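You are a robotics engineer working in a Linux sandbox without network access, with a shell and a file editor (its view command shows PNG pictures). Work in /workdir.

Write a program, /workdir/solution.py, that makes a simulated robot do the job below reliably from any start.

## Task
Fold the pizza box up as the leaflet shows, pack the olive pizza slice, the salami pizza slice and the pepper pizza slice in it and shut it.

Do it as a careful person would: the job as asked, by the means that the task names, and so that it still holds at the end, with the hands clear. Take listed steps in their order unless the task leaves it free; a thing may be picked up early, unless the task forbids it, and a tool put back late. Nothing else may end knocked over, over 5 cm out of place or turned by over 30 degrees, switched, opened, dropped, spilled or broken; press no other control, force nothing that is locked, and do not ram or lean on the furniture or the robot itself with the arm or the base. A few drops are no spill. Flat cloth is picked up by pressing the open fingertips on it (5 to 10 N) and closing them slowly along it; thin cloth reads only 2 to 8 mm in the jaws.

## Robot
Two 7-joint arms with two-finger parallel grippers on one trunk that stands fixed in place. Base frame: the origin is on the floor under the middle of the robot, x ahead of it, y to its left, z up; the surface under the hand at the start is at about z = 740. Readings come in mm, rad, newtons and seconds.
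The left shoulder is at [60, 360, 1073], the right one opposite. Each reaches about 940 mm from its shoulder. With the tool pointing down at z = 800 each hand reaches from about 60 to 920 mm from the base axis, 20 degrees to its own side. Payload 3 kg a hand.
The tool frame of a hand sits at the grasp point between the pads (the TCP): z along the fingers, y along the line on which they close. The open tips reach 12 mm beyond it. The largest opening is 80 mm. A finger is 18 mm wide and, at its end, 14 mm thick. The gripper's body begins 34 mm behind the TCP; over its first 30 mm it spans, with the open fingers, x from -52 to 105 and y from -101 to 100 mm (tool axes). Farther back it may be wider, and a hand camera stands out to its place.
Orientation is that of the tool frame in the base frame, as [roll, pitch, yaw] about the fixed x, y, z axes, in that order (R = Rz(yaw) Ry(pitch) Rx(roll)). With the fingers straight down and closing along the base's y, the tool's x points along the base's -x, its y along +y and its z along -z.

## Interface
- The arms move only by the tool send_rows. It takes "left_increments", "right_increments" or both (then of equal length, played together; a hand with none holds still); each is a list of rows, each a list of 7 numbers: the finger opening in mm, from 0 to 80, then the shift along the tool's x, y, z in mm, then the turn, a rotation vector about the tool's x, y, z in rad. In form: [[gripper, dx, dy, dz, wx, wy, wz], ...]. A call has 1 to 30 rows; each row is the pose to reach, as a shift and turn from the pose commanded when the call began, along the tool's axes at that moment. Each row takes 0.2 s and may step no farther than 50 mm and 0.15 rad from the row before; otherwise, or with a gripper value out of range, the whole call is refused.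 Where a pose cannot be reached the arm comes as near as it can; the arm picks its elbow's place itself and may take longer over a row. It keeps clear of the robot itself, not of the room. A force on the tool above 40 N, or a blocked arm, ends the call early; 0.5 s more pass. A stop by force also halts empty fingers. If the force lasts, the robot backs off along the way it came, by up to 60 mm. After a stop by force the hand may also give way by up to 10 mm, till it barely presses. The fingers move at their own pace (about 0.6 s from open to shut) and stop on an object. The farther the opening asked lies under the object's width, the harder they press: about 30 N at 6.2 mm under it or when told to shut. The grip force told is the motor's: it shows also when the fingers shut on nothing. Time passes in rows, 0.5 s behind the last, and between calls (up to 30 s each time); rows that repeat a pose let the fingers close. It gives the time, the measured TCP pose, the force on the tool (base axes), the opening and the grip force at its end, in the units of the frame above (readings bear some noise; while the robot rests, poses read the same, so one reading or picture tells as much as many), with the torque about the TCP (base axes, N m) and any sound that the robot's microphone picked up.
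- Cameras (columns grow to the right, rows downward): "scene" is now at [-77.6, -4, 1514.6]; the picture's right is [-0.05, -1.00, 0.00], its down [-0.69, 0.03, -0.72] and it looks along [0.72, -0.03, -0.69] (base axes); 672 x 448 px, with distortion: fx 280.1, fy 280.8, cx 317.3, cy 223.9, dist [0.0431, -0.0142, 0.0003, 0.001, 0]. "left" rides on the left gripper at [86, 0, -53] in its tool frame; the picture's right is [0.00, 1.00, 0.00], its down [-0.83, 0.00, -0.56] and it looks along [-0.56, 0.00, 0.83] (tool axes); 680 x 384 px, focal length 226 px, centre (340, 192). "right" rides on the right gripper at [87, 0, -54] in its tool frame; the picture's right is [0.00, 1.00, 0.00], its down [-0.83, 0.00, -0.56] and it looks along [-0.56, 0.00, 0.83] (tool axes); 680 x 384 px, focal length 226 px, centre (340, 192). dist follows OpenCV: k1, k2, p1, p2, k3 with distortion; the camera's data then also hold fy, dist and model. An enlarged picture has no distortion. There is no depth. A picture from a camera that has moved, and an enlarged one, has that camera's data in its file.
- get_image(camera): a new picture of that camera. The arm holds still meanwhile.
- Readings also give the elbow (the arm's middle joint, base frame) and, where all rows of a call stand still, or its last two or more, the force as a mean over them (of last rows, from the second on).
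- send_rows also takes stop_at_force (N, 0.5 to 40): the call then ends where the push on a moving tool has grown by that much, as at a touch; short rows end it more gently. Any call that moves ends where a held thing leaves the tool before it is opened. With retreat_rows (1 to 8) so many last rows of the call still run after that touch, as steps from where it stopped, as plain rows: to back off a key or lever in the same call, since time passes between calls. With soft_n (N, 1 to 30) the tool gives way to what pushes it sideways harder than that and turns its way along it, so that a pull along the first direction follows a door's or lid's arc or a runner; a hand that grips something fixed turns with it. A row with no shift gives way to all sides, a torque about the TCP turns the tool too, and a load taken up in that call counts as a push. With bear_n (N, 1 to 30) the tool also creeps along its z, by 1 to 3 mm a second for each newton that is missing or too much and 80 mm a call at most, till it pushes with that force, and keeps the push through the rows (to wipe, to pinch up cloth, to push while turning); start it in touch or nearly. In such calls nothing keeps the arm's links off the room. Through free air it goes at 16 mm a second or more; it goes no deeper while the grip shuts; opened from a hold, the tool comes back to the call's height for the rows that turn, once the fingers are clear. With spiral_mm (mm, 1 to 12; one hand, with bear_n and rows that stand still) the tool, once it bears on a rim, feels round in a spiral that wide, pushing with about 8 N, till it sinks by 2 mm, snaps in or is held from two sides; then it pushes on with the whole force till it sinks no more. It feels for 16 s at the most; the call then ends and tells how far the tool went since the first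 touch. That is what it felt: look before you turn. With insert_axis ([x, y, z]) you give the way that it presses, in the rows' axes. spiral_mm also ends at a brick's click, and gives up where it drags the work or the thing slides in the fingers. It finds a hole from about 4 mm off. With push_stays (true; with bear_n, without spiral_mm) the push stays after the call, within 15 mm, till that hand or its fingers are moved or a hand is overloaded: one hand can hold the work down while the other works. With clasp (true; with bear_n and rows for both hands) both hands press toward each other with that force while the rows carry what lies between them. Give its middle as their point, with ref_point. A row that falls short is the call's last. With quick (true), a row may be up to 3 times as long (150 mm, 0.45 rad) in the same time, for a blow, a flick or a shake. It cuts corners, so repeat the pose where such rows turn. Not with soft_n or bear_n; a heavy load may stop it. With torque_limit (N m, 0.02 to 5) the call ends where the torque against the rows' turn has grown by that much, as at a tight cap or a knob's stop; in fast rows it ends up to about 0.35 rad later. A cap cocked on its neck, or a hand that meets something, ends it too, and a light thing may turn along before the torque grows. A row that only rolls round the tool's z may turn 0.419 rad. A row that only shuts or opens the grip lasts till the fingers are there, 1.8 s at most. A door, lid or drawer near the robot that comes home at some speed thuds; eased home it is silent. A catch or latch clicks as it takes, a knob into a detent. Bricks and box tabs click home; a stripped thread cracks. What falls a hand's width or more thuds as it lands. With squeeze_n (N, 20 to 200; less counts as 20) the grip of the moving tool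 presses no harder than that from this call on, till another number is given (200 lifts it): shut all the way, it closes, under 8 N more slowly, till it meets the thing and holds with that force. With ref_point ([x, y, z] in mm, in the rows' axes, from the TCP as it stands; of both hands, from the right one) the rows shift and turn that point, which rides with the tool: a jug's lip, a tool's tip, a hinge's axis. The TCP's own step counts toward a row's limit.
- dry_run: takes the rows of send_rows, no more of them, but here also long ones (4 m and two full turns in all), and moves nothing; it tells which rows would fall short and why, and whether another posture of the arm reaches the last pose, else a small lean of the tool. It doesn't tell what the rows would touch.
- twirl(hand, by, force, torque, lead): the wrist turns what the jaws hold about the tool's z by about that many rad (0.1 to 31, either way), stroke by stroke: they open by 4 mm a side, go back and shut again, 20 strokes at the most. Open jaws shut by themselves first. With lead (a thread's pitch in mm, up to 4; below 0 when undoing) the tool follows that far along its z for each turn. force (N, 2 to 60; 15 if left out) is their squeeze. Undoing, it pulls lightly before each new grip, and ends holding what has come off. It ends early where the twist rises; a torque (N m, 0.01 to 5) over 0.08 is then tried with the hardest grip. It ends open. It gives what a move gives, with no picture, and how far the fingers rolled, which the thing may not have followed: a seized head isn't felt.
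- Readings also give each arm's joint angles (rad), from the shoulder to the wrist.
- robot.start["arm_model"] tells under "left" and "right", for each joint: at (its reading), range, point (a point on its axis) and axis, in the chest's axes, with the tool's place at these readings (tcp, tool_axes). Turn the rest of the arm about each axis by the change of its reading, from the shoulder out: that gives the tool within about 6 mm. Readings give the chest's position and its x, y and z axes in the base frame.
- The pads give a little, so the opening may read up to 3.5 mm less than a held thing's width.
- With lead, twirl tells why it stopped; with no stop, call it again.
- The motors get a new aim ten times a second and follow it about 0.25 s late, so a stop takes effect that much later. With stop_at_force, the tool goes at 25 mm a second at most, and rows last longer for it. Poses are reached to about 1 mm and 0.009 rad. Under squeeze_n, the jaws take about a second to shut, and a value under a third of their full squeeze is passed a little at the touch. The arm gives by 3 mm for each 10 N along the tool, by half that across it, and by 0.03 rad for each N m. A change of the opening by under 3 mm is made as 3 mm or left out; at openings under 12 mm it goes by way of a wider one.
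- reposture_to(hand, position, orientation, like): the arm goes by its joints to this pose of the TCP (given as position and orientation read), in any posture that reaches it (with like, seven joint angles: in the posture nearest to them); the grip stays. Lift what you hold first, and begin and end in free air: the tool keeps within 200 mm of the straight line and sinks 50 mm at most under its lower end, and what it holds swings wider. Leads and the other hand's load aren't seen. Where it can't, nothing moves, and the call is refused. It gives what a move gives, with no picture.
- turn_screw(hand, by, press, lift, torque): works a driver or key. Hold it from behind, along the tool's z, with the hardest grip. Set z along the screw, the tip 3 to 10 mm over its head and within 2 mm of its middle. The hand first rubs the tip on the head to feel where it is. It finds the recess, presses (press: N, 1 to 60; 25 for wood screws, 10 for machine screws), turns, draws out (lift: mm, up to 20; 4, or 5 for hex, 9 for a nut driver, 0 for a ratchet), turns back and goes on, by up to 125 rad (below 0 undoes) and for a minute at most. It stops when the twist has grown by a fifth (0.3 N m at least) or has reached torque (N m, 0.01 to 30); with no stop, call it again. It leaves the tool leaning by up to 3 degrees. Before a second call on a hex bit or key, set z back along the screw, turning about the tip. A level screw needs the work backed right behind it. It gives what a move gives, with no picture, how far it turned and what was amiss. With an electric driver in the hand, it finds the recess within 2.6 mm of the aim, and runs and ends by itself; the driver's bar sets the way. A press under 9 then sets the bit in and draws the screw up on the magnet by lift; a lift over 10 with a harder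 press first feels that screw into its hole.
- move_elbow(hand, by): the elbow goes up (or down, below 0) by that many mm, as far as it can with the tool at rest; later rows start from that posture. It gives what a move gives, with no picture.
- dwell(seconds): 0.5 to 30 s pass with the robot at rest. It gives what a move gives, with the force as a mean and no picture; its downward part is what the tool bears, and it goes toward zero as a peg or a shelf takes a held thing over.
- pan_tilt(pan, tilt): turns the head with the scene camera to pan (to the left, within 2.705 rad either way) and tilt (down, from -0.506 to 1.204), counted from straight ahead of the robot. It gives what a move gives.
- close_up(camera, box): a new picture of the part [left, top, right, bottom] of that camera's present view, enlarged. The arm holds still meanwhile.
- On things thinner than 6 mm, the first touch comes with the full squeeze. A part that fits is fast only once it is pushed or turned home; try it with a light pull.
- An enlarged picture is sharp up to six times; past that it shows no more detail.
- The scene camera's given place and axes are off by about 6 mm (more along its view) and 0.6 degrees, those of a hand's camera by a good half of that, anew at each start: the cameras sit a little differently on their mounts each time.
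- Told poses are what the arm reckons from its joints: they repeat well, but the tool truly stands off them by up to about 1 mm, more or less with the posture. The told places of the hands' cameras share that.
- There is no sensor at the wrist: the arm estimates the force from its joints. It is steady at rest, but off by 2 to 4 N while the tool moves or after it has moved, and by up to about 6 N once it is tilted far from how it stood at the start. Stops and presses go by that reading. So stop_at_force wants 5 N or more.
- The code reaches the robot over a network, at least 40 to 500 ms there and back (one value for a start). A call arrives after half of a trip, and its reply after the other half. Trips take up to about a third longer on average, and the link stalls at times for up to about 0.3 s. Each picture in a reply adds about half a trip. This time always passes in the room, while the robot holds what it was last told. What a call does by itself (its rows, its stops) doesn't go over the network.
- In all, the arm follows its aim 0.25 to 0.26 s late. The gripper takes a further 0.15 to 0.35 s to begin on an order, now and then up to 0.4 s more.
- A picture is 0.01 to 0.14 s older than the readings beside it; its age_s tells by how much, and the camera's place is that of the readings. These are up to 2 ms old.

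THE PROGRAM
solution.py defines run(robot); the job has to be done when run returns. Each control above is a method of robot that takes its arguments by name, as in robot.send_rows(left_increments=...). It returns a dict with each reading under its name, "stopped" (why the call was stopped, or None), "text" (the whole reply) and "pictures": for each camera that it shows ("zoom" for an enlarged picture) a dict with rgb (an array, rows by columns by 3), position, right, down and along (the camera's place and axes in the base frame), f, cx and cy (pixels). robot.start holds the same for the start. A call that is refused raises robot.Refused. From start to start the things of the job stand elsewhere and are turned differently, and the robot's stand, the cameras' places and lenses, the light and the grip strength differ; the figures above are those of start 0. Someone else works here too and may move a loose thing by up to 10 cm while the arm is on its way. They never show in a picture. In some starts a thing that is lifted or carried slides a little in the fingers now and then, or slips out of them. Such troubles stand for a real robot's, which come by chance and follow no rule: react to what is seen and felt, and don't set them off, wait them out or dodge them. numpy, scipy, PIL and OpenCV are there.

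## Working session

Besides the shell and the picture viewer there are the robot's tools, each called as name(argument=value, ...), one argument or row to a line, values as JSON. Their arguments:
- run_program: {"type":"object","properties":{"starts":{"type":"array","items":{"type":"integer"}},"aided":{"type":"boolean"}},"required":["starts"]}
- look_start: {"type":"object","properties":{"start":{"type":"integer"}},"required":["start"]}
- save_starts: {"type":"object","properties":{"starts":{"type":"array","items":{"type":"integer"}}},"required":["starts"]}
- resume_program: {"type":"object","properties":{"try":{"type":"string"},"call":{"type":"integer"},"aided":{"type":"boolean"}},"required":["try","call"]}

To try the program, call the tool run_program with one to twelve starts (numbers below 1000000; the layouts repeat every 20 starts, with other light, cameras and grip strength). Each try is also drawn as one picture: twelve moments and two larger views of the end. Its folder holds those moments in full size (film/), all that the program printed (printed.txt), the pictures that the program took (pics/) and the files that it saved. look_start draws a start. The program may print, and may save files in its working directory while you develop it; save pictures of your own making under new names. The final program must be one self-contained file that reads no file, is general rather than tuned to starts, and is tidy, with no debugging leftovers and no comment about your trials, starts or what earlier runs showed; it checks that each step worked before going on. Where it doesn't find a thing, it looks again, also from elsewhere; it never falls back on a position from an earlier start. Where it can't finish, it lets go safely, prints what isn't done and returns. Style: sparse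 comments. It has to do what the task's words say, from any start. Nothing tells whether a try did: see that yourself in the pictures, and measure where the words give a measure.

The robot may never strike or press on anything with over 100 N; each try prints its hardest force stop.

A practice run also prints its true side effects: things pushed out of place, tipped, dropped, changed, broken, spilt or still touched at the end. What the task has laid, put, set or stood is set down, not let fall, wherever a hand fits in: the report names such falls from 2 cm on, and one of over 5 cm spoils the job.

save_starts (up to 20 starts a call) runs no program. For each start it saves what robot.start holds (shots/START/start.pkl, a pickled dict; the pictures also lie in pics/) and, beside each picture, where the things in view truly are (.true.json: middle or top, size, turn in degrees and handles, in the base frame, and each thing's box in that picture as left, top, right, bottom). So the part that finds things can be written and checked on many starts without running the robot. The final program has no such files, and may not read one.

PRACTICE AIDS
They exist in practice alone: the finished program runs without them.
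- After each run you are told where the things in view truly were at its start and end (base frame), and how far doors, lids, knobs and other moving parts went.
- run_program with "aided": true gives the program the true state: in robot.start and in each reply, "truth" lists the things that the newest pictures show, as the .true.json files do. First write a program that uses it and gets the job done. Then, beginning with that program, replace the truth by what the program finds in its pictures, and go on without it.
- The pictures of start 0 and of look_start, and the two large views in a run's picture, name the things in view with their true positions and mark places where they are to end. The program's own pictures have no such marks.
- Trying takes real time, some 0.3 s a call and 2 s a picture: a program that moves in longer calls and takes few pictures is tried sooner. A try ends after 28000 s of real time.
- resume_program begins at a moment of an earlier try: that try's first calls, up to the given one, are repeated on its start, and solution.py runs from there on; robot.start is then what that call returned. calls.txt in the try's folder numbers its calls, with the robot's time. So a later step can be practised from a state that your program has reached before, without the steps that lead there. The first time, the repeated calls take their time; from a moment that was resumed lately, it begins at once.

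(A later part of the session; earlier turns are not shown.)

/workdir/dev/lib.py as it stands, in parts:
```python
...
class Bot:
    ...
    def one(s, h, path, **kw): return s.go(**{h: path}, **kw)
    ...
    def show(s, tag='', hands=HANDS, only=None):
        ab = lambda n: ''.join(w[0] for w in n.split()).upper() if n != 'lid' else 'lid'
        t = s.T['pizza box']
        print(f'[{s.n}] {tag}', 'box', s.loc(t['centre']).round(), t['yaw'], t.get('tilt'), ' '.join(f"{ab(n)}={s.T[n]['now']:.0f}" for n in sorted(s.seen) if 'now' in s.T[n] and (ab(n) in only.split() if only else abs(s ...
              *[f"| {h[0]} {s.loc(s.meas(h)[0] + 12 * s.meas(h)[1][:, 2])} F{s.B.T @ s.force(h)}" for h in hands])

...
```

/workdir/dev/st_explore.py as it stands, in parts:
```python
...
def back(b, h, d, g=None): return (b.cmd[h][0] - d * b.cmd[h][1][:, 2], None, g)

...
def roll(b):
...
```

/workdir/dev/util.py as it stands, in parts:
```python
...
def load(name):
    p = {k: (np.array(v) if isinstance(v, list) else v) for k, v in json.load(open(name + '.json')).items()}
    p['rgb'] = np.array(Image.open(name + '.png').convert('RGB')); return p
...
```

View /workdir/m.png

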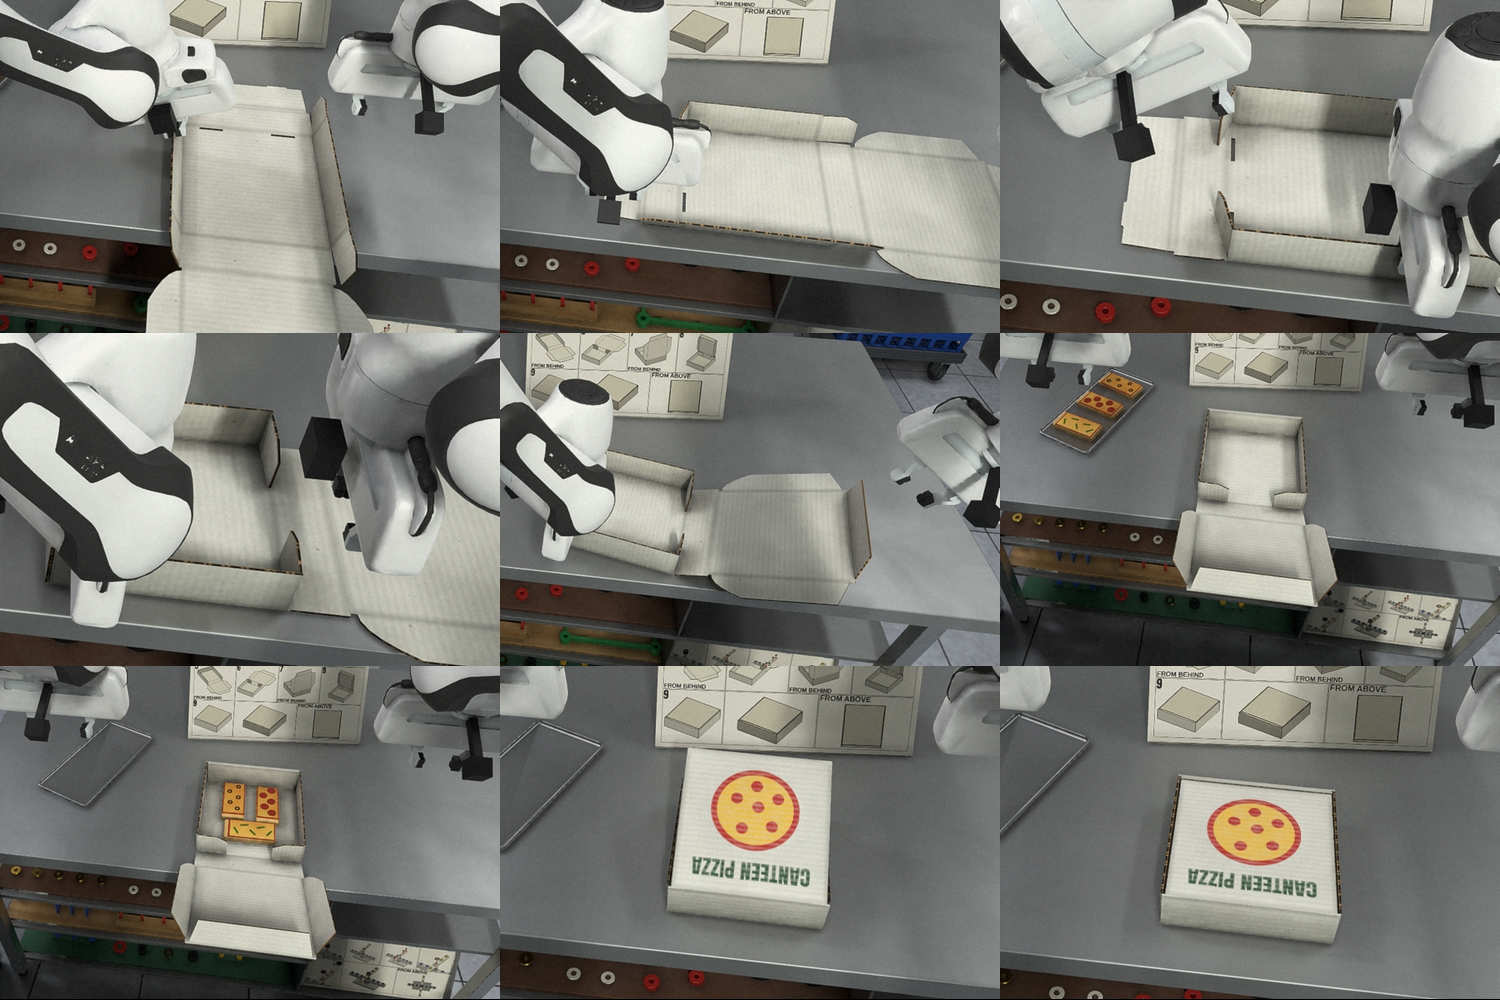

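```bash
mkdir -p /workdir/src && cd /workdir && cat > src/a_geom.py <<'E'
"""Folds the pizza box, packs the three slices and shuts it.

Box frame: origin on the table under the middle of the base, Y to the front wall, z up.
s = -1 or 1 names a side by the sign of its X, e = 1 the front end and e = -1 the back.
Lengths are in mm, angles in degrees.
"""
import cv2
import numpy as np
from scipy.spatial.transform import Rotation

TABLE = 740.0
HALF = 1.5  # half the card's thickness
HANDS = ('left', 'right')
SHOULDER = {'left': (60, 360, 1073), 'right': (60, -360, 1073)}
EX, EY, EZ = np.eye(3)


class Failed(Exception):
    pass


def vec(*v):
    return np.array(v, float)


def unit(v):
    v = np.asarray(v, float)
    return v / np.maximum(np.linalg.norm(v, axis=-1, keepdims=True), 1e-9)


def sin(a):
    return np.sin(np.radians(a))


def cos(a):
    return np.cos(np.radians(a))


def rot(axis, angle):
    return cv2.Rodrigues(unit(axis) * np.radians(angle))[0]


def frame(z, x):
    """Tool axes with the fingers along z and the camera towards x."""
    z = unit(z)
    x = unit(x - z * np.dot(x, z))
    return np.column_stack([x, np.cross(z, x), z])


def arc(a, b, step=8):
    return list(np.linspace(a, b, max(int(np.ceil(abs(b - a) / step)), 1) + 1)[1:])


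def ramp(x, a, b):
    return float(np.clip((x - a) / (b - a), 0, 1))


DOWN = frame(-EZ, -EX)


# ---------------------------------------------------------------- the card

def blank():
    """Panels of the flat blank: name -> (parent, outline), its last and first corner on the crease."""
    def wide(*half):
        return [*half, *[(-x, y) for x, y in half[::-1]]]

    panels = {
        'base': (None, wide((101.5, -106.5), (101.5, 106.5))),
        'front': ('base', wide((101.5, 106.5), (101.5, 157.5))),
        'top': ('front', wide((98.5, 157.5), (98.5, 164.5))),
        'inner': ('top', wide((98.5, 164.5), (96, 214))),
        'back': ('base', wide((101.5, -106.5), (101.5, -157.5))),
        'lid': ('back', wide((96.7, -157.5), (96.7, -360))),
        'flap': ('lid', wide((91, -360), (79.5, -400))),
    }
    for s in (-1, 1):
        def sided(*points):
            return [(s * x, y) for x, y in points]

        panels['side', s] = 'base', sided((101.5, -103.5), (151.5, -103.5), (151.5, 103.5), (101.5, 103.5))
        panels['wing', s] = 'lid', sided((96.7, -162.5), (107, -166), (118, -175.5), (129, -191), (138.7, -211),
                                         (138.7, -336), (96.7, -352))
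        for e, end in ((1, 163.5), (-1, 160.8)):
            panels['ear', s, e] = ('side', s), sided((103.7, e * 103.5), (103.7, e * end), (138.5, e * end),
                                                     (149.5, e * (end - 20)), (149.5, e * 103.5))
    return {k: (parent, np.array([(x, y, HALF) for x, y in line])) for k, (parent, line) in panels.items()}


PANELS = blank()
NAMES = list(PANELS)
POSE = ('x', 'y', 'yaw')


def crease(name):
    """A point on a panel's crease, and the flat direction in which the panel leaves it."""
    line = PANELS[name][1]
    d = np.cross(unit(line[-1] - line[0]), EZ)
    return (line[0] + line[-1]) / 2, d * np.sign(d @ (line.mean(0) - line[0]))


CREASES = {name: crease(name) for name in NAMES[1:]}


def stand(state):
    """Turn and shift of every panel, from the flat blank to the base frame."""
    out = {'base': (rot(EZ, state['yaw']), vec(state['x'], state['y'], TABLE))}
    for name, (p, d) in CREASES.items():
        R, t = out[PANELS[name][0]]
        Q = rot((d[1], -d[0], 0), state[name])
        out[name] = R @ Q, t + R @ (p - Q @ p)
    return out


def outline_samples(spacing=7):
    """Points along cut edges and creases: place, tangent, outward direction, panel, parent (creases only)."""
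    rows = []

    def add(name, a, b, out, parent=-1):
        n = max(int(np.linalg.norm(b - a) / spacing), 1)
        rows.extend((a + (b - a) * (i + .5) / n, unit(b - a), out, NAMES.index(name), parent) for i in range(n))

    for name in NAMES[1:]:
        parent, line = PANELS[name]
        add(name, line[-1], line[0], -CREASES[name][1], NAMES.index(parent))
        hinged = [CREASES[k][0] for k in NAMES[1:] if PANELS[k][0] == name]
        for a, b in zip(line, line[1:]):
            out = np.cross(unit(b - a), EZ)
            out *= np.sign(out @ (a - line.mean(0)))
            if name == 'inner' and out[1] > .9:
                for x0, x1, dy in ((-94, -77, 0), (-69, -43, 3), (-35, 35, 0), (43, 69, 3), (77, 94, 0)):
                    add(name, vec(x0, a[1] + dy, HALF), vec(x1, a[1] + dy, HALF), out)
            elif all(abs(out @ (p - a)) > .5 for p in hinged):
                add(name, a, b, out)
    for s in (-1, 1):
        for y, out in ((98, EY), (102.5, -EY)):
            add('base', vec(s * 39, y, HALF), vec(s * 72, y, HALF), out)
    return [np.array(column) for column in zip(*rows)]


POINT, TANGENT, OUTWARD, OWNER, PARENT = outline_samples()
E
cat > src/b_see.py <<'E'


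# ---------------------------------------------------------------- seeing

class View:
    """A picture with its camera, corrected by the mount error found for that camera."""

    def __init__(self, picture, mount, blockers=()):
        self.picture, self.mount, self.blockers = picture, mount, blockers
        self.rgb = picture['rgb']
        self.told = np.column_stack([picture[k] for k in ('right', 'down', 'along')])
        self.light = cv2.GaussianBlur(np.log(self.rgb.mean(2, dtype=np.float32) + 20), (0, 0), .8)
        self.maps = {}

    @property
    def eye(self):
        return self.picture['position'] + self.told @ self.mount[:3]

    @property
    def axes(self):
        return self.told @ cv2.Rodrigues(np.radians(self.mount[3:]))[0]

    def project(self, points):
        c = (points - self.eye) @ self.axes
        xy = c[..., :2] / np.maximum(c[..., 2:], 1)
        p = self.picture
        if 'dist' in p:
            r2 = np.minimum((xy ** 2).sum(-1, keepdims=True), 3)
            xy = xy * (1 + p['dist'][0] * r2 + p['dist'][1] * r2 ** 2)
        return xy * (p['f'], p.get('fy', p['f'])) + (p['cx'] - .5, p['cy'] - .5)

    def inside(self, uv, margin=6):
        return (uv > margin).all(-1) & (uv < vec(*self.light.shape[::-1]) - margin - 1).all(-1)

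    def sample(self, image, uv):
        uv = uv.astype(np.float32)
        return cv2.remap(image, uv[..., 0], uv[..., 1], cv2.INTER_LINEAR, borderMode=cv2.BORDER_REPLICATE)

    def plan(self, image, xs, ys, z):
        """The picture laid out on a level plane, rows along x."""
        return self.sample(image, self.project(np.stack(np.broadcast_arrays(xs[:, None], ys[None], z), -1)))

    def clear(self, points):
        """Which points no arm hides."""
        ok = np.ones(len(points), bool)
        ray = points - self.eye
        for a, b, radius in self.blockers:
            balls = np.linspace(a, b, int(np.linalg.norm(b - a) / (.6 * radius)) + 2) - self.eye
            k = np.clip(ray @ balls.T / (ray ** 2).sum(1)[:, None], 0, 1)
            ok &= (np.linalg.norm(k[..., None] * ray[:, None] - balls, axis=2) > radius).all(1)
        return ok

    def steps(self, spread):
        """For twelve directions, where the picture darkens that way within `spread` pixels."""
        if 0 not in self.maps:
            gx, gy = (cv2.Sobel(self.light, cv2.CV_32F, *d) / -8 for d in ((1, 0), (0, 1)))
            size = np.hypot(gx, gy)
            along = [gx * float(cos(a)) + gy * float(sin(a)) for a in range(0, 360, 30)]
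            self.maps[0] = np.array([np.clip(g * 16 - .15, 0, 1) * (g > .9 * size) for g in along], np.float32)
        if spread not in self.maps:
            disc = cv2.getStructuringElement(cv2.MORPH_ELLIPSE, (2 * spread + 1,) * 2)
            self.maps[spread] = np.array([cv2.blur(cv2.dilate(m, disc), (3, 3)) for m in self.maps[0]])
        return self.maps[spread]

    def response(self, uv, normal, spread):
        way = np.round(np.degrees(np.arctan2(normal[:, 1], normal[:, 0])) / 30).astype(int) % 12
        ok = self.inside(uv, 1)
        u, v = np.moveaxis(np.round(uv * ok[..., None]).astype(int), -1, 0)
        return np.where(ok, self.steps(spread)[way, v, u], .3)

    def snap(self, uv, normal, reach):
        """Offset along each normal to the likeliest darkening step, and whether there is one."""
        at = np.arange(-reach - 1, reach + 1.1, .5)
        line = uv[:, None] + at[:, None] * normal[:, None]
        side = normal[:, None, ::-1] * (1.3, -1.3)
        profile = sum(self.sample(self.light, line + k * side) for k in (-1, 0, 1)) / 3
        fall, at = profile[:, :-2] - profile[:, 2:], at[1:-1]
        a, b, c = fall[:, :-2], fall[:, 1:-1], fall[:, 2:]
        merit = (b >= a) * (b > c) * (b > .014) * np.minimum(b, .09) * np.exp(-(at[1:-1] / reach) ** 2)
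        best = np.arange(len(uv)), merit.argmax(1)
        shift = .25 * (a - c)[best] / np.minimum((a - 2 * b + c)[best], -1e-6)
        return at[1:-1][best[1]] + shift, merit[best] > 0


class Outline:
    """The card's edges that a view should show in a given state."""

    def __init__(self, view, state):
        self.view = view
        R, t = self.panels(state)
        point = np.einsum('nij,nj->ni', R[OWNER], POINT) + t[OWNER]
        tangent, out = (np.einsum('nij,nj->ni', R[OWNER], v) for v in (TANGENT, OUTWARD))
        sight = unit(view.eye - point)
        facing = (sight * R[OWNER, :, 2]).sum(1)
        across = unit(np.cross(tangent, sight))
        lean = (across * out).sum(1)
        across *= np.sign(lean)[:, None]
        folded = PARENT >= 0
        behind = (across * np.einsum('nij,nj->ni', R[PARENT], OUTWARD)).sum(1)
        offset = HALF * np.where(folded[:, None], across, np.sign(facing)[:, None] * R[OWNER, :, 2])
        point += offset
        uv = view.project(point)
        along = view.project(point + tangent) - uv
        normal = unit(along[:, ::-1] * (1, -1))
        normal *= np.sign(((view.project(point + across) - uv) * normal).sum(1))[:, None]
        ok = np.where(folded, (behind < -.1) & (abs(lean) > .1), abs(lean) > .1)
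        ok &= view.inside(uv) & (np.linalg.norm(along, axis=1) > .2) & view.clear(point)
        for k, name in enumerate(NAMES):
            start, way = (point - t[k]) @ R[k], sight @ R[k]
            reach = (HALF - start[:, 2]) / np.where(abs(way[:, 2]) < 1e-3, 1e-3, way[:, 2])
            line = PANELS[name][1]
            inward = np.cross(unit(np.roll(line, -1, 0) - line), EZ)
            inward *= np.sign(((line.mean(0) - line) * inward).sum(1))[:, None]
            hit = (((start + reach[:, None] * way) @ inward.T - (line * inward).sum(1)) > -1).all(1)
            ok &= ~(hit & (reach > 1) & (OWNER != k) & (PARENT != k))
        self.owner, self.uv, self.normal, self.point = OWNER[ok], uv[ok], normal[ok], point[ok]
        self.local = (POINT + np.einsum('nji,nj->ni', R[OWNER], offset))[ok]
        self.scale = np.linalg.norm(view.project(point + across) - uv, axis=1)[ok]

    @staticmethod
    def panels(state):
        return (np.array(column) for column in zip(*map(stand(state).get, NAMES)))

    def slide(self, state):
        """How far each edge point moves along its normal in another state."""
        R, t = self.panels(state)
        uv = self.view.project(np.einsum('nij,nj->ni', R[self.owner], self.local) + t[self.owner])
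        return ((uv - self.uv) * self.normal).sum(1)


def search_pose(view, state, reach, turn, step):
    """The best place of the card, taken as rigid, on a grid round its present one."""
    edges = Outline(view, state)
    if len(edges.uv) < 20:
        return state
    every = slice(None, None, max(len(edges.uv) // 180, 1))
    middle = edges.point.mean(0)
    points, normal = edges.point[every] - middle, edges.normal[every]
    grid = np.arange(-reach, reach + step / 2, step)
    shifts = np.stack(np.broadcast_arrays(grid[:, None], grid[None], 0), -1).reshape(-1, 3)
    spread = int(np.ceil(.6 * step * np.median(edges.scale)))
    best = -1, 0, shifts[0]
    for a in np.linspace(-turn, turn, 2 * int(turn / (.3 * step)) + 3):
        Q = rot(EZ, a)
        uv = view.project(points @ Q.T + middle + shifts[:, None])
        score = view.response(uv, normal @ Q[:2, :2], spread).mean(1)
        score -= .02 * ((shifts ** 2).sum(1) / reach ** 2 + (a / turn) ** 2)
        if score.max() > best[0]:
            best = score.max(), a, shifts[score.argmax()]
    _, a, shift = best
    x, y, _ = rot(EZ, a) @ (vec(state['x'], state['y'], TABLE) - middle) + middle + shift
    return {**state, 'x': x, 'y': y, 'yaw': state['yaw'] + a}


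def search_angle(views, state, name, reach):
    """The crease angle, within reach of the expected one, that the pictures bear out best."""
    def score(a):
        edges = [Outline(view, {**state, name: state[name] + a}) for view in views]
        return sum((e.view.response(e.uv, e.normal, 2) - .4).sum() for e in edges) - 2.5 * (a / reach) ** 2

    step = 1 if name in ('back', 'lid') else 3
    return {**state, name: state[name] + max(np.arange(-reach, reach + step / 2, step), key=score)}


def refine(views, state, expected, doubt, mounts=(), reaches=(6, 4, 3, 2, 2)):
    """Robust fit of the state to the edges; mounts lists (mount error, its doubt) to be fitted along."""
    state, free = dict(state), list(doubt)
    weight = 1 / np.concatenate([list(doubt.values()), *[d for _, d in mounts]]) ** 2
    for reach in reaches:
        H = np.diag(weight)
        g = weight * np.concatenate([[expected[k] - state[k] for k in free], *[-m for m, _ in mounts]])
        for view in views:
            edges = Outline(view, state)
            if len(edges.uv) < 3:
                continue
            offset, found = view.snap(edges.uv, edges.normal, reach)
            J = [edges.slide({**state, k: state[k] + .1}) * 10 for k in free]
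            for mount, _ in mounts:
                for i in range(6):
                    mount[i] += .1
                    J.append(edges.slide(state) * 10)
                    mount[i] -= .1
            J = np.array(J)
            w = found / (1 + (offset / (.4 * reach)) ** 2) ** 2 / (1 + edges.scale ** 2)
            H += (J * w) @ J.T
            g += (J * w) @ offset
        change = np.linalg.solve(H, g)
        for k, d in zip(free, change):
            state[k] += d
        for (mount, _), d in zip(mounts, change[len(free):].reshape(-1, 6)):
            mount += d
    return state, dict(zip(free, np.sqrt(np.diag(np.linalg.inv(H)))))


def agreement(views, state):
    """Share and number of the expected edge points that the pictures show."""
    hits = []
    for view in views:
        edges = Outline(view, state)
        if len(edges.uv):
            offset, found = view.snap(edges.uv, edges.normal, 3)
            hits.extend(found & (abs(offset) < .8 + edges.scale))
    return np.mean(hits) if hits else 0, sum(hits)


def blockers(reading, camera):
    """Both arms as capsules, less what is behind the camera."""
    out = []
    for hand in HANDS:
        p, gap = vec(*reading[hand + '_position']), reading[hand + '_finger_gap'] / 2
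        R = Rotation.from_euler('xyz', reading[hand + '_orientation']).as_matrix()
        parts = [((0, k * (gap + 7), 4), (0, k * (gap + 13), -34), 16) for k in (-1, 1)]
        if hand != camera:
            parts += [((0, -75, -65), (0, 75, -65), 38), ((-30, 0, -65), (95, 0, -62), 26),
                      ((0, 0, -110), (0, 0, -260), 62)]
            out.append((p - 210 * R[:, 2], vec(*reading[hand + '_elbow']), 85))
        out += [(p + R @ a, p + R @ b, r) for a, b, r in parts]
    return out
E
cat > dev/off.py <<'E'
import pickle, glob, time, sys
from PIL import Image
for f in ('a_geom', 'b_see'): exec(open(f'/workdir/src/{f}.py').read())
np.set_printoptions(precision=2, suppress=True, linewidth=200)
def draw(view, state, k=1):
    im = cv2.resize(view.rgb, None, fx=k, fy=k, interpolation=cv2.INTER_CUBIC).copy(); e = Outline(view, state)
    if len(e.uv):
        off, found = view.snap(e.uv, e.normal, 3)
        for uv, o, f, s in zip(e.uv, off, found, e.scale):
            cv2.circle(im, tuple(np.round(((uv + .5) * k - .5) * 16).astype(int)), 22, (0, 200, 0) if f and abs(o) < .8 + s else (255, 0, 0), -1, cv2.LINE_AA, 4)
    return im
def sheet(ims, c=2, w=680, name='/workdir/m.png'):
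    h = w * 2 // 3; m = Image.new('RGB', (c * w, -(-len(ims) // c) * h))
    for i, im in enumerate(ims):
        im = Image.fromarray(im); k = min(w / im.width, h / im.height); m.paste(im.resize((int(im.width * k), int(im.height * k)), Image.LANCZOS), (i % c * w, i // c * h))
    m.save(name)
E
cat > dev/t1.py <<'E'
exec(open('/workdir/dev/off.py').read())
res=[]
for n in (0,9,16,18):
    rec=pickle.load(open(f'/workdir/runs/048_start{n}/rec.pkl','rb'))['rec']
    t={x['name']:x for x in rec[0]['truth']}['pizza box']
    M={c:np.zeros(6) for c in ('scene','left','right')}
    V=[View(r['pic'],M[r['cam']],blockers(r['read'],r['cam'])) for r in rec]
    t0=time.time()
    s={'x':690,'y':-90,'yaw':0,**{k:0 for k in NAMES[1:]}}
    s=search_pose(V[0],s,200,36,8); print(n,t['centre'],t['yaw'],[round(s[k],1) for k in POSE],time.time()-t0)
    doubt={'x':20,'y':20,'yaw':5}
    each=[]
    for k in (1,4,5,6,7):
        q=search_pose(V[k],s,24,5,3); q,sd=refine([V[k]],q,q,doubt); each.append(q); print('  ',k,[round(q[k],1) for k in POSE],agreement([V[k]],q))
    s={**s,**{k:np.mean([q[k] for q in each[1:]]) for k in POSE}}
    d=vec(*[each[0][k]-s[k] for k in 'xy'],0); M['scene'][:3]=-V[1].told.T@d
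    mounts=[(M['scene'],vec(6,6,9,.6,.6,.6)),(M['left'],vec(3,3,5,.4,.4,.4)),(M['right'],vec(3,3,5,.4,.4,.4))]
    W=[V[k] for k in (1,4,5,6,7)]
    s,sd=refine(W,s,s,doubt,mounts,(10,8,6,4,3,2,2,2))
    print('  cal',[round(s[k],2) for k in POSE],np.array(list(sd.values())),M,[round(agreement([v],s)[0],2) for v in W],time.time()-t0)
    for v in W:
        e=Outline(v,s); o,f=v.snap(e.uv,e.normal,3); res.append((e.owner,e.local,o/e.scale,f,e.scale,v is V[1]))
    if n==18: sheet([draw(v,s) for v in W[:4]])
pickle.dump(res,open('/tmp/res.pkl','wb'))
E
python3 dev/t1.py
```

```text
Traceback (most recent call last):
  File "/workdir/dev/t1.py", line 7, in <module>
    V=[View(r['pic'],M[r['cam']],blockers(r['read'],r['cam'])) for r in rec]
                                 ~~~~~~~~^^^^^^^^^^^^^^^^^^^^
  File "<string>", line 210, in blockers
KeyError: 'left_position'
```

```bash
cd /workdir && python3 - <<'P'
import pickle
rec=pickle.load(open(f'/workdir/runs/048_start0/rec.pkl','rb'))['rec']
print([list(r['read']) for r in rec]); print({k:v for k,v in rec[4]['pic'].items() if k!='rgb'})
P
sed -i "s/blockers(r\['read'\],r\['cam'\])/blockers(r['read'],r['cam']) if 'left_position' in r['read'] and 'right_position' in r['read'] else ()/" dev/t1.py; python3 dev/t1.py
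```

```text
[[], [], [], [], [], [], [], [], []]
{'position': array([ 628.6,   77.8, 1013. ]), 'right': array([ 9.572e-01,  2.892e-01, -1.000e-04]), 'down': array([ 0.2393, -0.7919,  0.5617]), 'along': array([ 0.1624, -0.5377, -0.8273]), 'f': 226.3, 'cx': 340.0, 'cy': 192.0, 'age_s': 0.031}
0 [697.0, -176.0, 741.0] -169.0 [np.float64(699.0), np.float64(-177.8), np.float64(11.2)] 2.4996824264526367
   1 [np.float64(699.5), np.float64(-174.4), np.float64(10.6)] (np.float64(0.6891025641025641), np.int64(215))
   4 [np.float64(699.9), np.float64(-178.8), np.float64(10.6)] (np.float64(0.7467948717948718), np.int64(233))
   5 [np.float64(697.0), np.float64(-174.4), np.float64(10.6)] (np.float64(0.7403846153846154), np.int64(231))
   6 [np.float64(701.0), np.float64(-175.1), np.float64(10.8)] (np.float64(0.7524752475247525), np.int64(228))
   7 [np.float64(697.8), np.float64(-176.5), np.float64(11.0)] (np.float64(0.8487084870848709), np.int64(230))
  cal [np.float64(696.83), np.float64(-177.3), np.float64(10.77)] [0.24 0.19 0.07] {'scene': array([ 0.9 , -5.21,  3.12, -0.47,  0.14, -0.25]), 'left': array([-2.18, -1.49, -5.93,  0.12,  0.04,  0.06]), 'right': array([-0.21, -1.87,  1.79,  0.09, -0.13,  0.22])} [np.float64(1.0), np.float64(0.97), np.float64(0.87), np.float64(0.97), np.float64(0.97)] 3.590352773666382
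9 [663.0, -140.0, 741.0] 162.0 [np.float64(663.6), np.float64(-151.1), np.float64(-18.0)] 2.780956506729126
   1 [np.float64(660.4), np.float64(-147.9), np.float64(-17.8)] (np.float64(0.9006410256410257), np.int64(281))
   4 [np.float64(658.0), np.float64(-140.7), np.float64(-17.9)] (np.float64(0.7628205128205128), np.int64(238))
   5 [np.float64(659.6), np.float64(-143.0), np.float64(-17.3)] (np.float64(0.8605442176870748), np.int64(253))
   6 [np.float64(657.3), np.float64(-143.7), np.float64(-17.9)] (np.float64(0.8161764705882353), np.int64(222))
   7 [np.float64(660.6), np.float64(-137.8), np.float64(-17.7)] (np.float64(0.7450980392156863), np.int64(228))
  cal [np.float64(660.63), np.float64(-141.64), np.float64(-17.35)] [0.25 0.2  0.07] {'scene': array([ 7.08, -5.07, -7.68, -0.26, -0.82, -0.23]), 'left': array([ 0.01,  2.05, -1.99, -0.05,  0.16, -0.4 ]), 'right': array([-1.58, -2.26,  4.22, -0.4 ,  0.01, -0.26])} [np.float64(1.0), np.float64(0.88), np.float64(0.99), np.float64(0.96), np.float64(0.93)] 3.8393683433532715
16 [724.0, -25.0, 741.0] -178.0 [np.float64(727.4), np.float64(-33.9), np.float64(2.2)] 2.8265302181243896
   1 [np.float64(729.6), np.float64(-32.4), np.float64(2.1)] (np.float64(0.4935897435897436), np.int64(154))
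   4 [np.float64(718.6), np.float64(-27.5), np.float64(2.1)] (np.float64(0.8488745980707395), np.int64(264))
   5 [np.float64(719.7), np.float64(-24.8), np.float64(2.6)] (np.float64(0.8664495114006515), np.int64(266))
   6 [np.float64(724.1), np.float64(-29.3), np.float64(2.2)] (np.float64(0.7902097902097902), np.int64(226))
   7 [np.float64(722.8), np.float64(-20.4), np.float64(2.5)] (np.float64(0.9127272727272727), np.int64(251))
  cal [np.float64(723.04), np.float64(-25.15), np.float64(2.36)] [0.24 0.2  0.07] {'scene': array([ 3.17, -4.86,  3.97, -0.57, -0.5 , -0.17]), 'left': array([ 2.71, -0.05,  1.23,  0.26,  0.34, -0.1 ]), 'right': array([-4.94, -2.21,  3.18, -0.18,  0.19,  0.23])} [np.float64(1.0), np.float64(0.99), np.float64(0.9), np.float64(0.96), np.float64(0.95)] 3.853031873703003
18 [661.0, -192.0, 741.0] -180.0 [np.float64(674.0), np.float64(-218.0), np.float64(0.0)] 2.33097505569458
   1 [np.float64(669.3), np.float64(-210.0), np.float64(-0.3)] (np.float64(0.49038461538461536), np.int64(153))
   4 [np.float64(660.2), np.float64(-194.3), np.float64(0.4)] (np.float64(0.8488745980707395), np.int64(264))
   5 [np.float64(663.0), np.float64(-198.8), np.float64(-0.1)] (np.float64(0.8241042345276873), np.int64(253))
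   6 [np.float64(662.3), np.float64(-192.2), np.float64(0.4)] (np.float64(0.7073170731707317), np.int64(203))
   7 [np.float64(657.1), np.float64(-196.7), np.float64(-0.1)] (np.float64(0.8975265017667845), np.int64(254))
  cal [np.float64(660.14), np.float64(-192.74), np.float64(-0.0)] [0.24 0.2  0.07] {'scene': array([-2.09, -3.06,  6.77, -0.7 , -0.78, -0.13]), 'left': array([ 1.81, -2.89,  2.91, -0.1 , -0.19,  0.23]), 'right': array([ 2.27,  0.48,  4.25, -0.29,  0.25,  0.02])} [np.float64(1.0), np.float64(0.99), np.float64(0.85), np.float64(1.0), np.float64(0.9)] 3.3496310710906982
```

```bash
cd /workdir && cat > dev/t2.py <<'E'
exec(open('/workdir/dev/off.py').read())
res=pickle.load(open('/tmp/res.pkl','rb'))
from collections import defaultdict
D=defaultdict(lambda:[[],[]])
for own,loc,o,f,sc,scene in res:
    for a,l,oo,ff,s in zip(own,loc,o,f,sc):
        i=np.argmin(((POINT[:,:2]-l[:2])**2).sum(1)+1e3*(OWNER!=a))
        if ff and s>.45: D[(str(NAMES[a]),tuple(OUTWARD[i,:2].round(2)), round(float(POINT[i]@OUTWARD[i]),1))][int(scene)].append(oo)
for k,v in D.items(): print(k[0],np.array(k[1]),k[2],*[f'{np.median(x):+.2f}({len(x)})' if x else '-' for x in v])
E
python3 dev/t2.py
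```

```text
front [1. 0.] 101.5 -0.26(77) -0.14(28)
front [-1.  0.] 101.5 +0.10(90) +0.07(28)
top [1. 0.] 98.5 -0.16(12) +0.57(4)
top [-1.  0.] 98.5 -0.52(9) -0.20(4)
inner [1.   0.05] 106.7 -0.09(84) -0.32(28)
inner [0. 1.] 214.0 -0.19(201) -0.38(56)
inner [0. 1.] 217.0 -0.22(86) -0.43(24)
inner [-1.    0.05] 106.7 -0.76(62) -0.58(28)
back [ 1. -0.] 101.5 -1.16(112) -0.69(28)
back [-1. -0.] 101.5 -1.10(112) -0.49(28)
flap [ 0.96 -0.28] 186.9 +0.22(59) +0.05(20)
flap [-0. -1.] 400.0 +0.19(289) +0.30(88)
flap [-0.96 -0.28] 186.9 +0.17(59) +0.19(20)
('side', -1) [-1. -0.] 151.5 +0.02(430) -0.09(116)
('wing', -1) [-0.32  0.95] -122.7 +0.17(16) +0.36(4)
('wing', -1) [-0.65  0.76] -55.7 +0.52(31) +0.35(8)
('wing', -1) [-0.82  0.58] -5.3 +0.44(30) +0.41(8)
('wing', -1) [-0.9   0.44] 32.7 +0.40(46) +0.43(12)
('wing', -1) [-1.  0.] 138.7 +0.21(239) +0.21(68)
('wing', -1) [-0.36 -0.93] 363.4 -0.43(72) -0.40(24)
('ear', -1, 1) [1. 0.] -103.7 -0.74(96) -0.59(32)
('ear', -1, 1) [0. 1.] 163.5 +0.13(45) -0.18(16)
('ear', -1, 1) [-0.88  0.48] 200.1 +0.58(35) +0.23(12)
('ear', -1, 1) [-1.  0.] 149.5 +0.10(58) +0.02(20)
('ear', -1, -1) [ 1. -0.] -103.7 -0.60(128) -0.14(32)
('ear', -1, -1) [-0. -1.] 160.8 -0.06(63) -0.33(16)
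('ear', -1, -1) [-0.88 -0.48] 198.8 +0.22(46) +0.11(12)
('ear', -1, -1) [-1. -0.] 149.5 +0.02(77) -0.01(20)
('side', 1) [1. 0.] 151.5 +0.03(438) -0.01(116)
('wing', 1) [0.32 0.95] -122.7 +0.27(16) +0.84(4)
('wing', 1) [0.65 0.76] -55.7 +0.37(32) +0.90(8)
('wing', 1) [0.82 0.58] -5.3 +0.37(31) +0.70(8)
('wing', 1) [0.9  0.44] 32.7 +0.50(46) +0.69(12)
('wing', 1) [ 1. -0.] 138.7 +0.17(252) +0.08(68)
('wing', 1) [ 0.36 -0.93] 363.4 -0.51(96) -0.97(24)
('ear', 1, 1) [-1. -0.] -103.7 -1.09(89) -0.74(32)
('ear', 1, 1) [-0.  1.] 163.5 +0.11(64) +0.18(16)
('ear', 1, 1) [0.88 0.48] 200.1 +0.61(48) +0.59(12)
('ear', 1, 1) [ 1. -0.] 149.5 +0.25(73) +0.08(20)
('ear', 1, -1) [-1.  0.] -103.7 -0.87(128) -0.32(32)
('ear', 1, -1) [ 0. -1.] 160.8 -0.51(64) -1.05(16)
('ear', 1, -1) [ 0.88 -0.48] 198.8 +0.11(46) -0.05(12)
('ear', 1, -1) [1. 0.] 149.5 -0.06(71) -0.07(20)
base [0. 1.] 98.0 -0.12(128) +0.32(32)
base [-0. -1.] -102.5 -0.34(128) -0.18(32)
```

View /workdir/m.png

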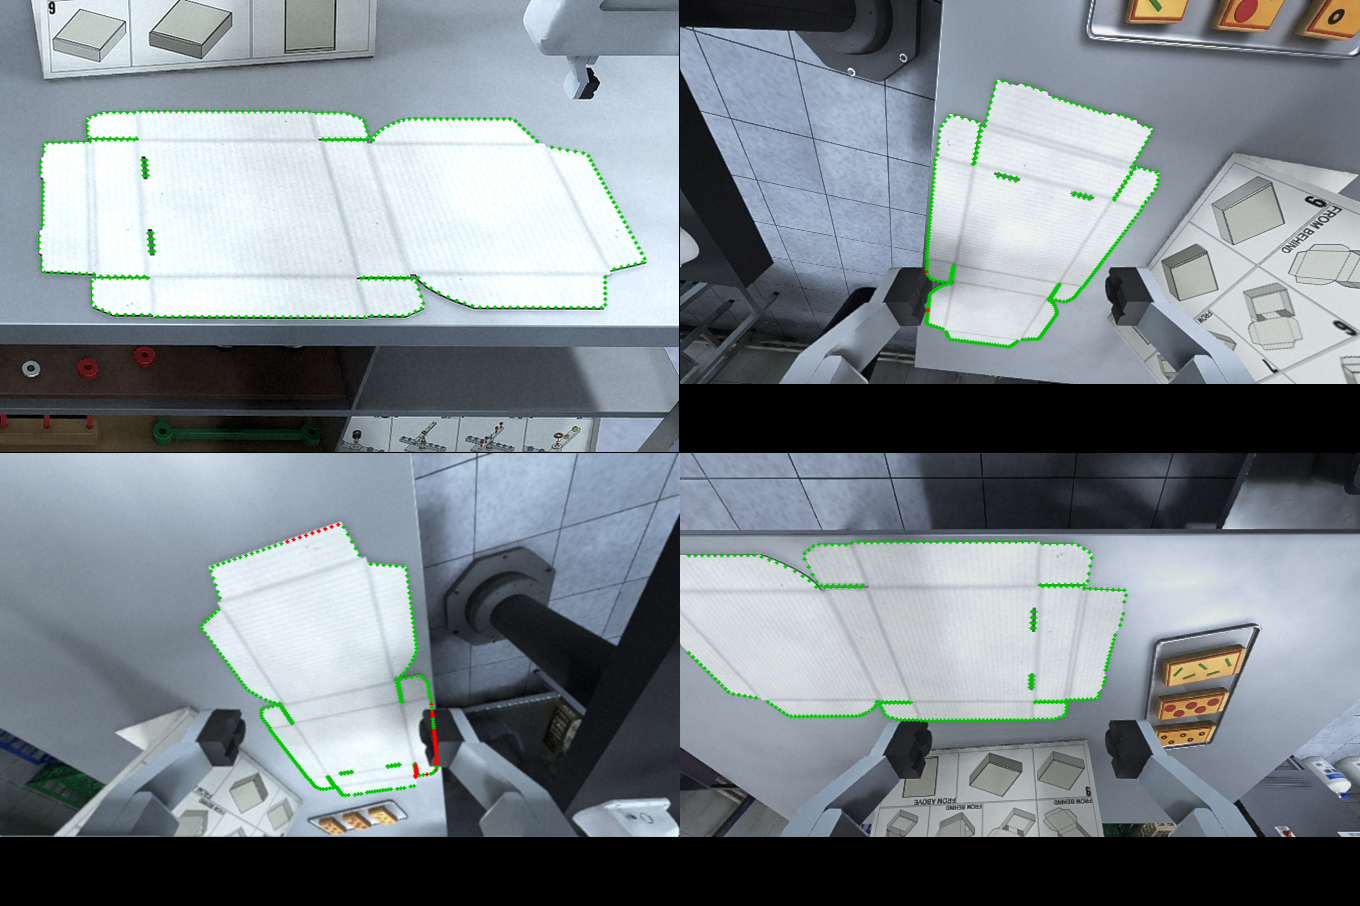

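```bash
cd /workdir && cat > dev/t3.py <<'E'
exec(open('/workdir/dev/off.py').read())
ims=[]
for n in range(20):
    s=pickle.load(open(f'/workdir/shots/{n}/start.pkl','rb')); v=View(s['pictures']['scene'],np.zeros(6))
    xs=np.arange(1080,420,-3.); ys=np.arange(560,-680,-3.)
    im=v.plan(v.rgb,xs,ys,TABLE).copy()
    for x in range(500,1100,100): cv2.line(im,(0,int((1080-x)/3)),(12,int((1080-x)/3)),(255,255,0)); cv2.line(im,(200,int((1080-x)/3)),(206,int((1080-x)/3)),(255,0,0))
    for y in range(-600,600,200): cv2.line(im,(int((560-y)/3),210),(int((560-y)/3),220),(255,255,0))
    cv2.putText(im,str(n),(14,14),0,.5,(255,255,0)); ims.append(im)
Image.fromarray(np.vstack([np.hstack(ims[i:i+4]) for i in range(0,20,4)])).save('/workdir/m.png')
import matplotlib
E
sed -i '$d' dev/t3.py; python3 dev/t3.py
```

```text
(no output)
```

View /workdir/m.png

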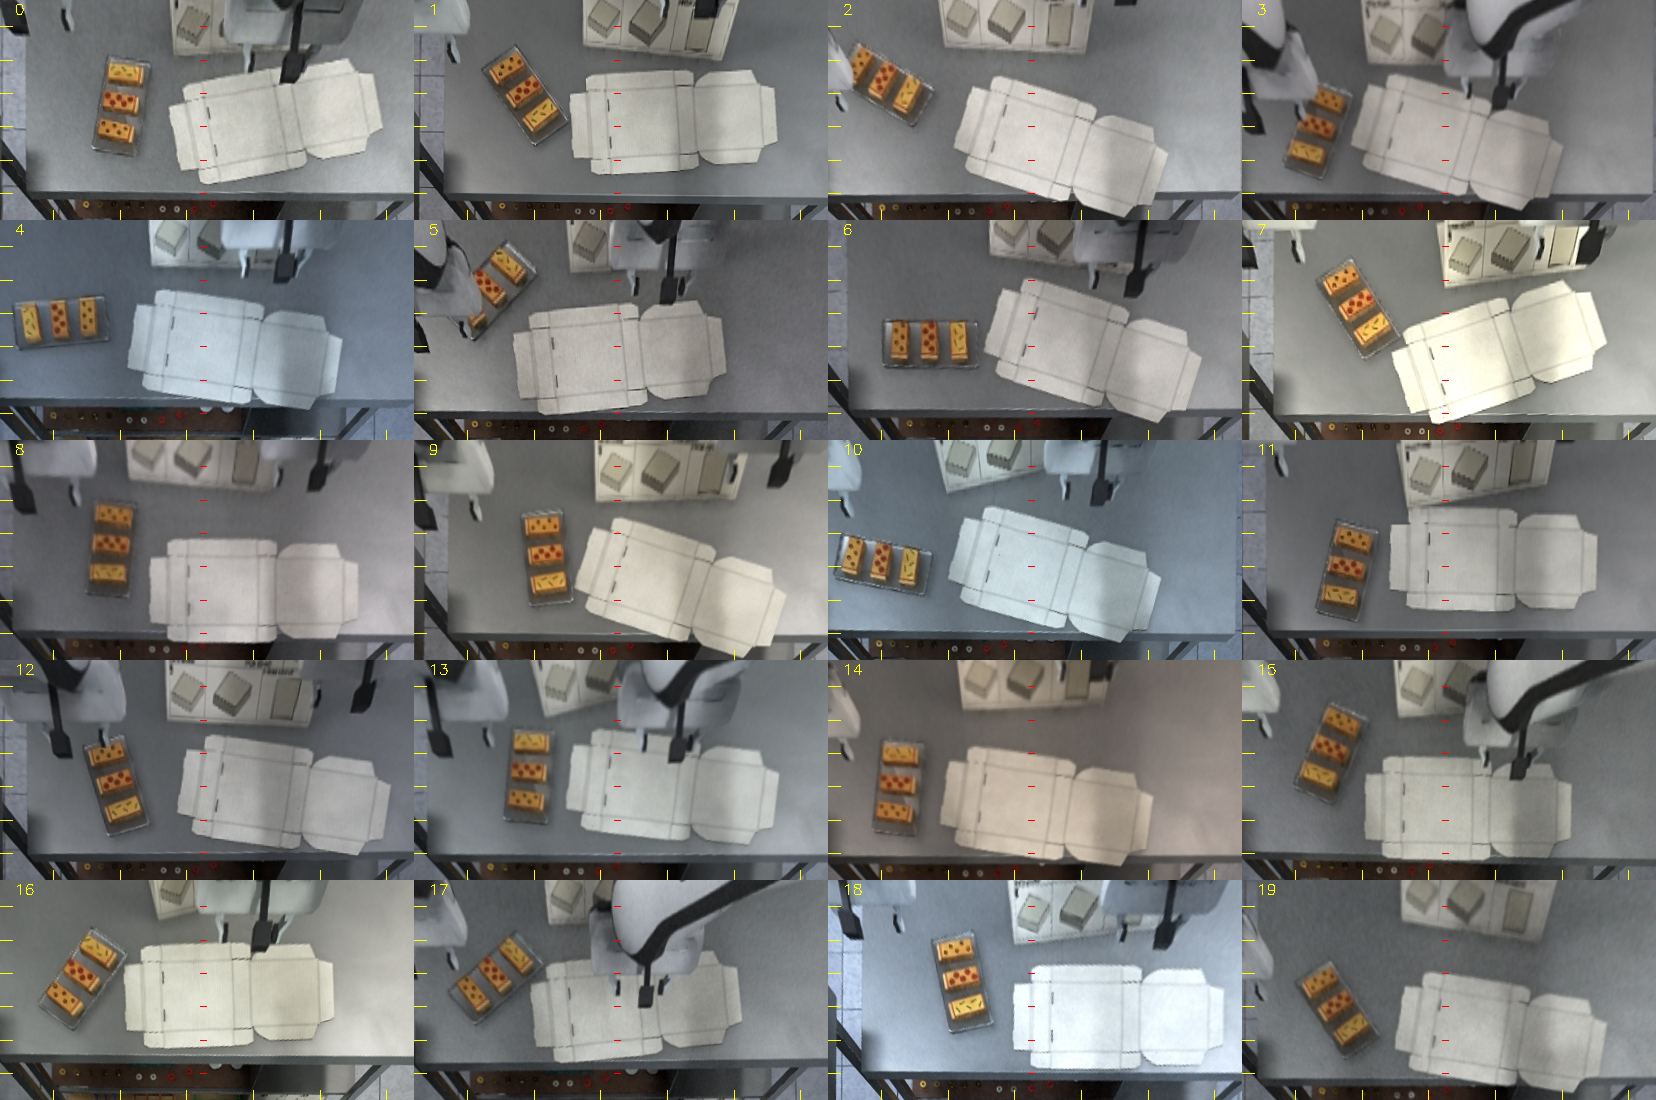

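```bash
cd /workdir && cat runs/0*/printed.txt | grep -h -E "stopped:|   !" | sed -E 's/[0-9]+(\.[0-9]+)?/N/g' | sort | uniq -c | sort -rn | head -20 | cut -c1-260; head -20 runs/012_start15/printed.txt | cut -c1-200; cat > dev/t4.py <<'E'
exec(open('/workdir/dev/off.py').read())
W=np.zeros((400,1300,3),np.uint8)+255
for j,n in enumerate((0,9,16,18)):
    rec=pickle.load(open(f'/workdir/runs/048_start{n}/rec.pkl','rb'))['rec']
    xs=np.arange(440,600,.5)
    for k,col in ((2,(0,0,0)),(4,(255,0,0)),(5,(0,160,0)),(6,(0,0,255))):
        v=View(rec[k]['pic'],np.zeros(6)); p=np.median(v.plan(v.light,xs,np.arange(-350,250,4.),TABLE),1)
        cv2.polylines(W,[np.column_stack([j*325+np.arange(len(xs)),(5.7-p)*150]).astype(np.int32)],False,col)
    for x in range(440,600,20): cv2.putText(W,str(x),(j*325+(x-440)*2,395),0,.35,(0,0,0))
Image.fromarray(W).save('/workdir/m.png')
E
python3 dev/t4.py
```

```text
      9    stopped: stopped in row N (right hand): the force on the tool passed its limit at N N (the readings are from after the stop); the commanded pose is now the measured one
      8    stopped: stopped in row N (left hand): the held thing left the tool; the commanded pose is now the 
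      6    ! left hand out of reach, approached as far as the arm can: row N (row N: the arm would meet the other arm; short by N mm and N rad)
      6    ! left hand out of reach, approached as far as the arm can: row N (row N: joint N, N at its end (N is at the shoulder); short by N mm and N rad)
      4    stopped: stopped in row N (right hand): the force on the tool passed its limit at N N (the reading
      4    ! right hand out of reach, approached as far as the arm can: row N (row N: the arm would meet the robot's body; short by N mm and N rad)
      4    ! left hand OOR: row N (row N: the arm is stretched; short by N mm and N rad)
      3    stopped: stopped in row N (right hand): the force on the tool passed its limit at N N (the readin
      3    ! right hand out of reach, approached as far as the arm can: row N (row N: the arm is stretched; short by N mm and N rad)
      2    stopped: stopped in row N (left hand): the force on the tool passed its limit at N N (the readings
      2    stopped: stopped in row N (left hand): the force on the tool passed its limit at N N (the reading
      2    ! right hand OOR: row N (row N: joint N at its end (N is at the shoulder); short by N mm and N rad)
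      2    ! left hand out of reach, approached as far as the arm can: row N (row N: the arm is stretched; short by N mm and N rad)
      2    ! left hand OOR: row N (row N: joint N, N at its end (N is at the shoulder); short by N mm and N rad)
      1    stopped: stopped in row N (right hand): the held thing left the tool; the commanded pose is now the measured one
      1    stopped: stopped in row N (right hand): the force on the tool changed by as much as was asked; the commanded pose now lies on the row's line, as far along as the tool got
      1    stopped: stopped in row N (left hand): the held thing left the tool; the commanded pose is now the measured one
      1    stopped: stopped in row N (left hand): the force on the tool passed its limit at N N (the readings are from after the stop); the commanded pose is now the measured one
      1    ! right hand OOR: row N (row N: the arm is stretched; short by N mm and N rad)
      1    ! heard: click, click
[3] press box [0. 1. 1.] 180.0 0  | r [  7.7 -84.5   7.7] F[ 0.  -2.5  9.7]
[4] dragged box [13. 69.  2.] 180.0 0  | r [  8.3 -83.2   7.6] F[0.5 3.3 8.6]
== checkpoint drag after call 6
[9] pinched box [ 5. -1.  2.] 180.0 0 LS=1 RS=28 | l [-123.3   60.1   15.5] F[-2.1 -0.5  4.2]
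2.9
[10] 118 box [-0. -0.  1.] -180.0 0 LS=1 RS=118 | l [-87.7  59.5  29.1] F[-1.1  2.  10.7]
[12] tilted box [ 4.  2. 43.] -179.0 10 BW=-3 LS=1 RS=26 | l [-127.2   59.9   33.9] F[-2.9  0.5 -0.8]
== checkpoint near after call 12
   ! right hand out of reach, approached as far as the arm can: row 11 (row 11: the arm is stretched; short by 13.0 mm and 0.017 rad)
[15] far pinched box [ 5.  2. 40.] -179.0 9 BW=-3 LS=1 RS=24 | l [-126.9   59.9   33.4] F[-3.6  0.1  0.2] | r [151.2 -80.9 134.7] F[ 0.2 -0.4 -1.9]
0.0
[16] released box [4. 4. 2.] -179.0 0 LBE=1 RS=42 | r [151.2 -81.  134.4] F[ 0.2 -0.6 -1.6]
[19] laid box [4. 4. 2.] -179.0 0 LBE=1 RS=42 | r [121.8 -70.2  31.2] F[-0.   0.1  0.3]
== checkpoint far after call 19
[23] far free box [ 22. -13.   2.] 174.0 0 LBE=1 RS=24 | l [-108.2   60.    26.8] F[-1.9  1.5  0.4] | r [101.4 -70.7  74.8] F[-0.5  0.2 -0.1]
[25] press 135 box [ 22. -13.   2.] 174.0 0 LBE=1 RS=24 | l [-108.2   60.    26.9] F[-2.4  1.2  0.5] | r [ 82.7 -60.   31.3] F[ 0.8 -0.4  0.4]
[26]    free box [ 22. -13.   2.] 174.0 0 LBE=1 RS=24
[27] press 150 box [ 23. -13.   1.] 174.0 0 LBE=1 RS=24 | l [-108.2   59.9   27. ] F[-2.4  1.1  0.4] | r [ 75.5 -60.2  23.2] F[-0.4  0.3  1. ]
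[28]    free box [ 23. -13.   1.] 174.0 0 LBE=1 RS=24
[29] press 160 box [ 23. -13.   2.] 174.0 0 LBE=1 RS=24 | l [-108.2   60.    27. ] F[-2.2  0.9  0.6] | r [ 72.6 -60.2  17.1] F[ 0. -1.  0.]
```

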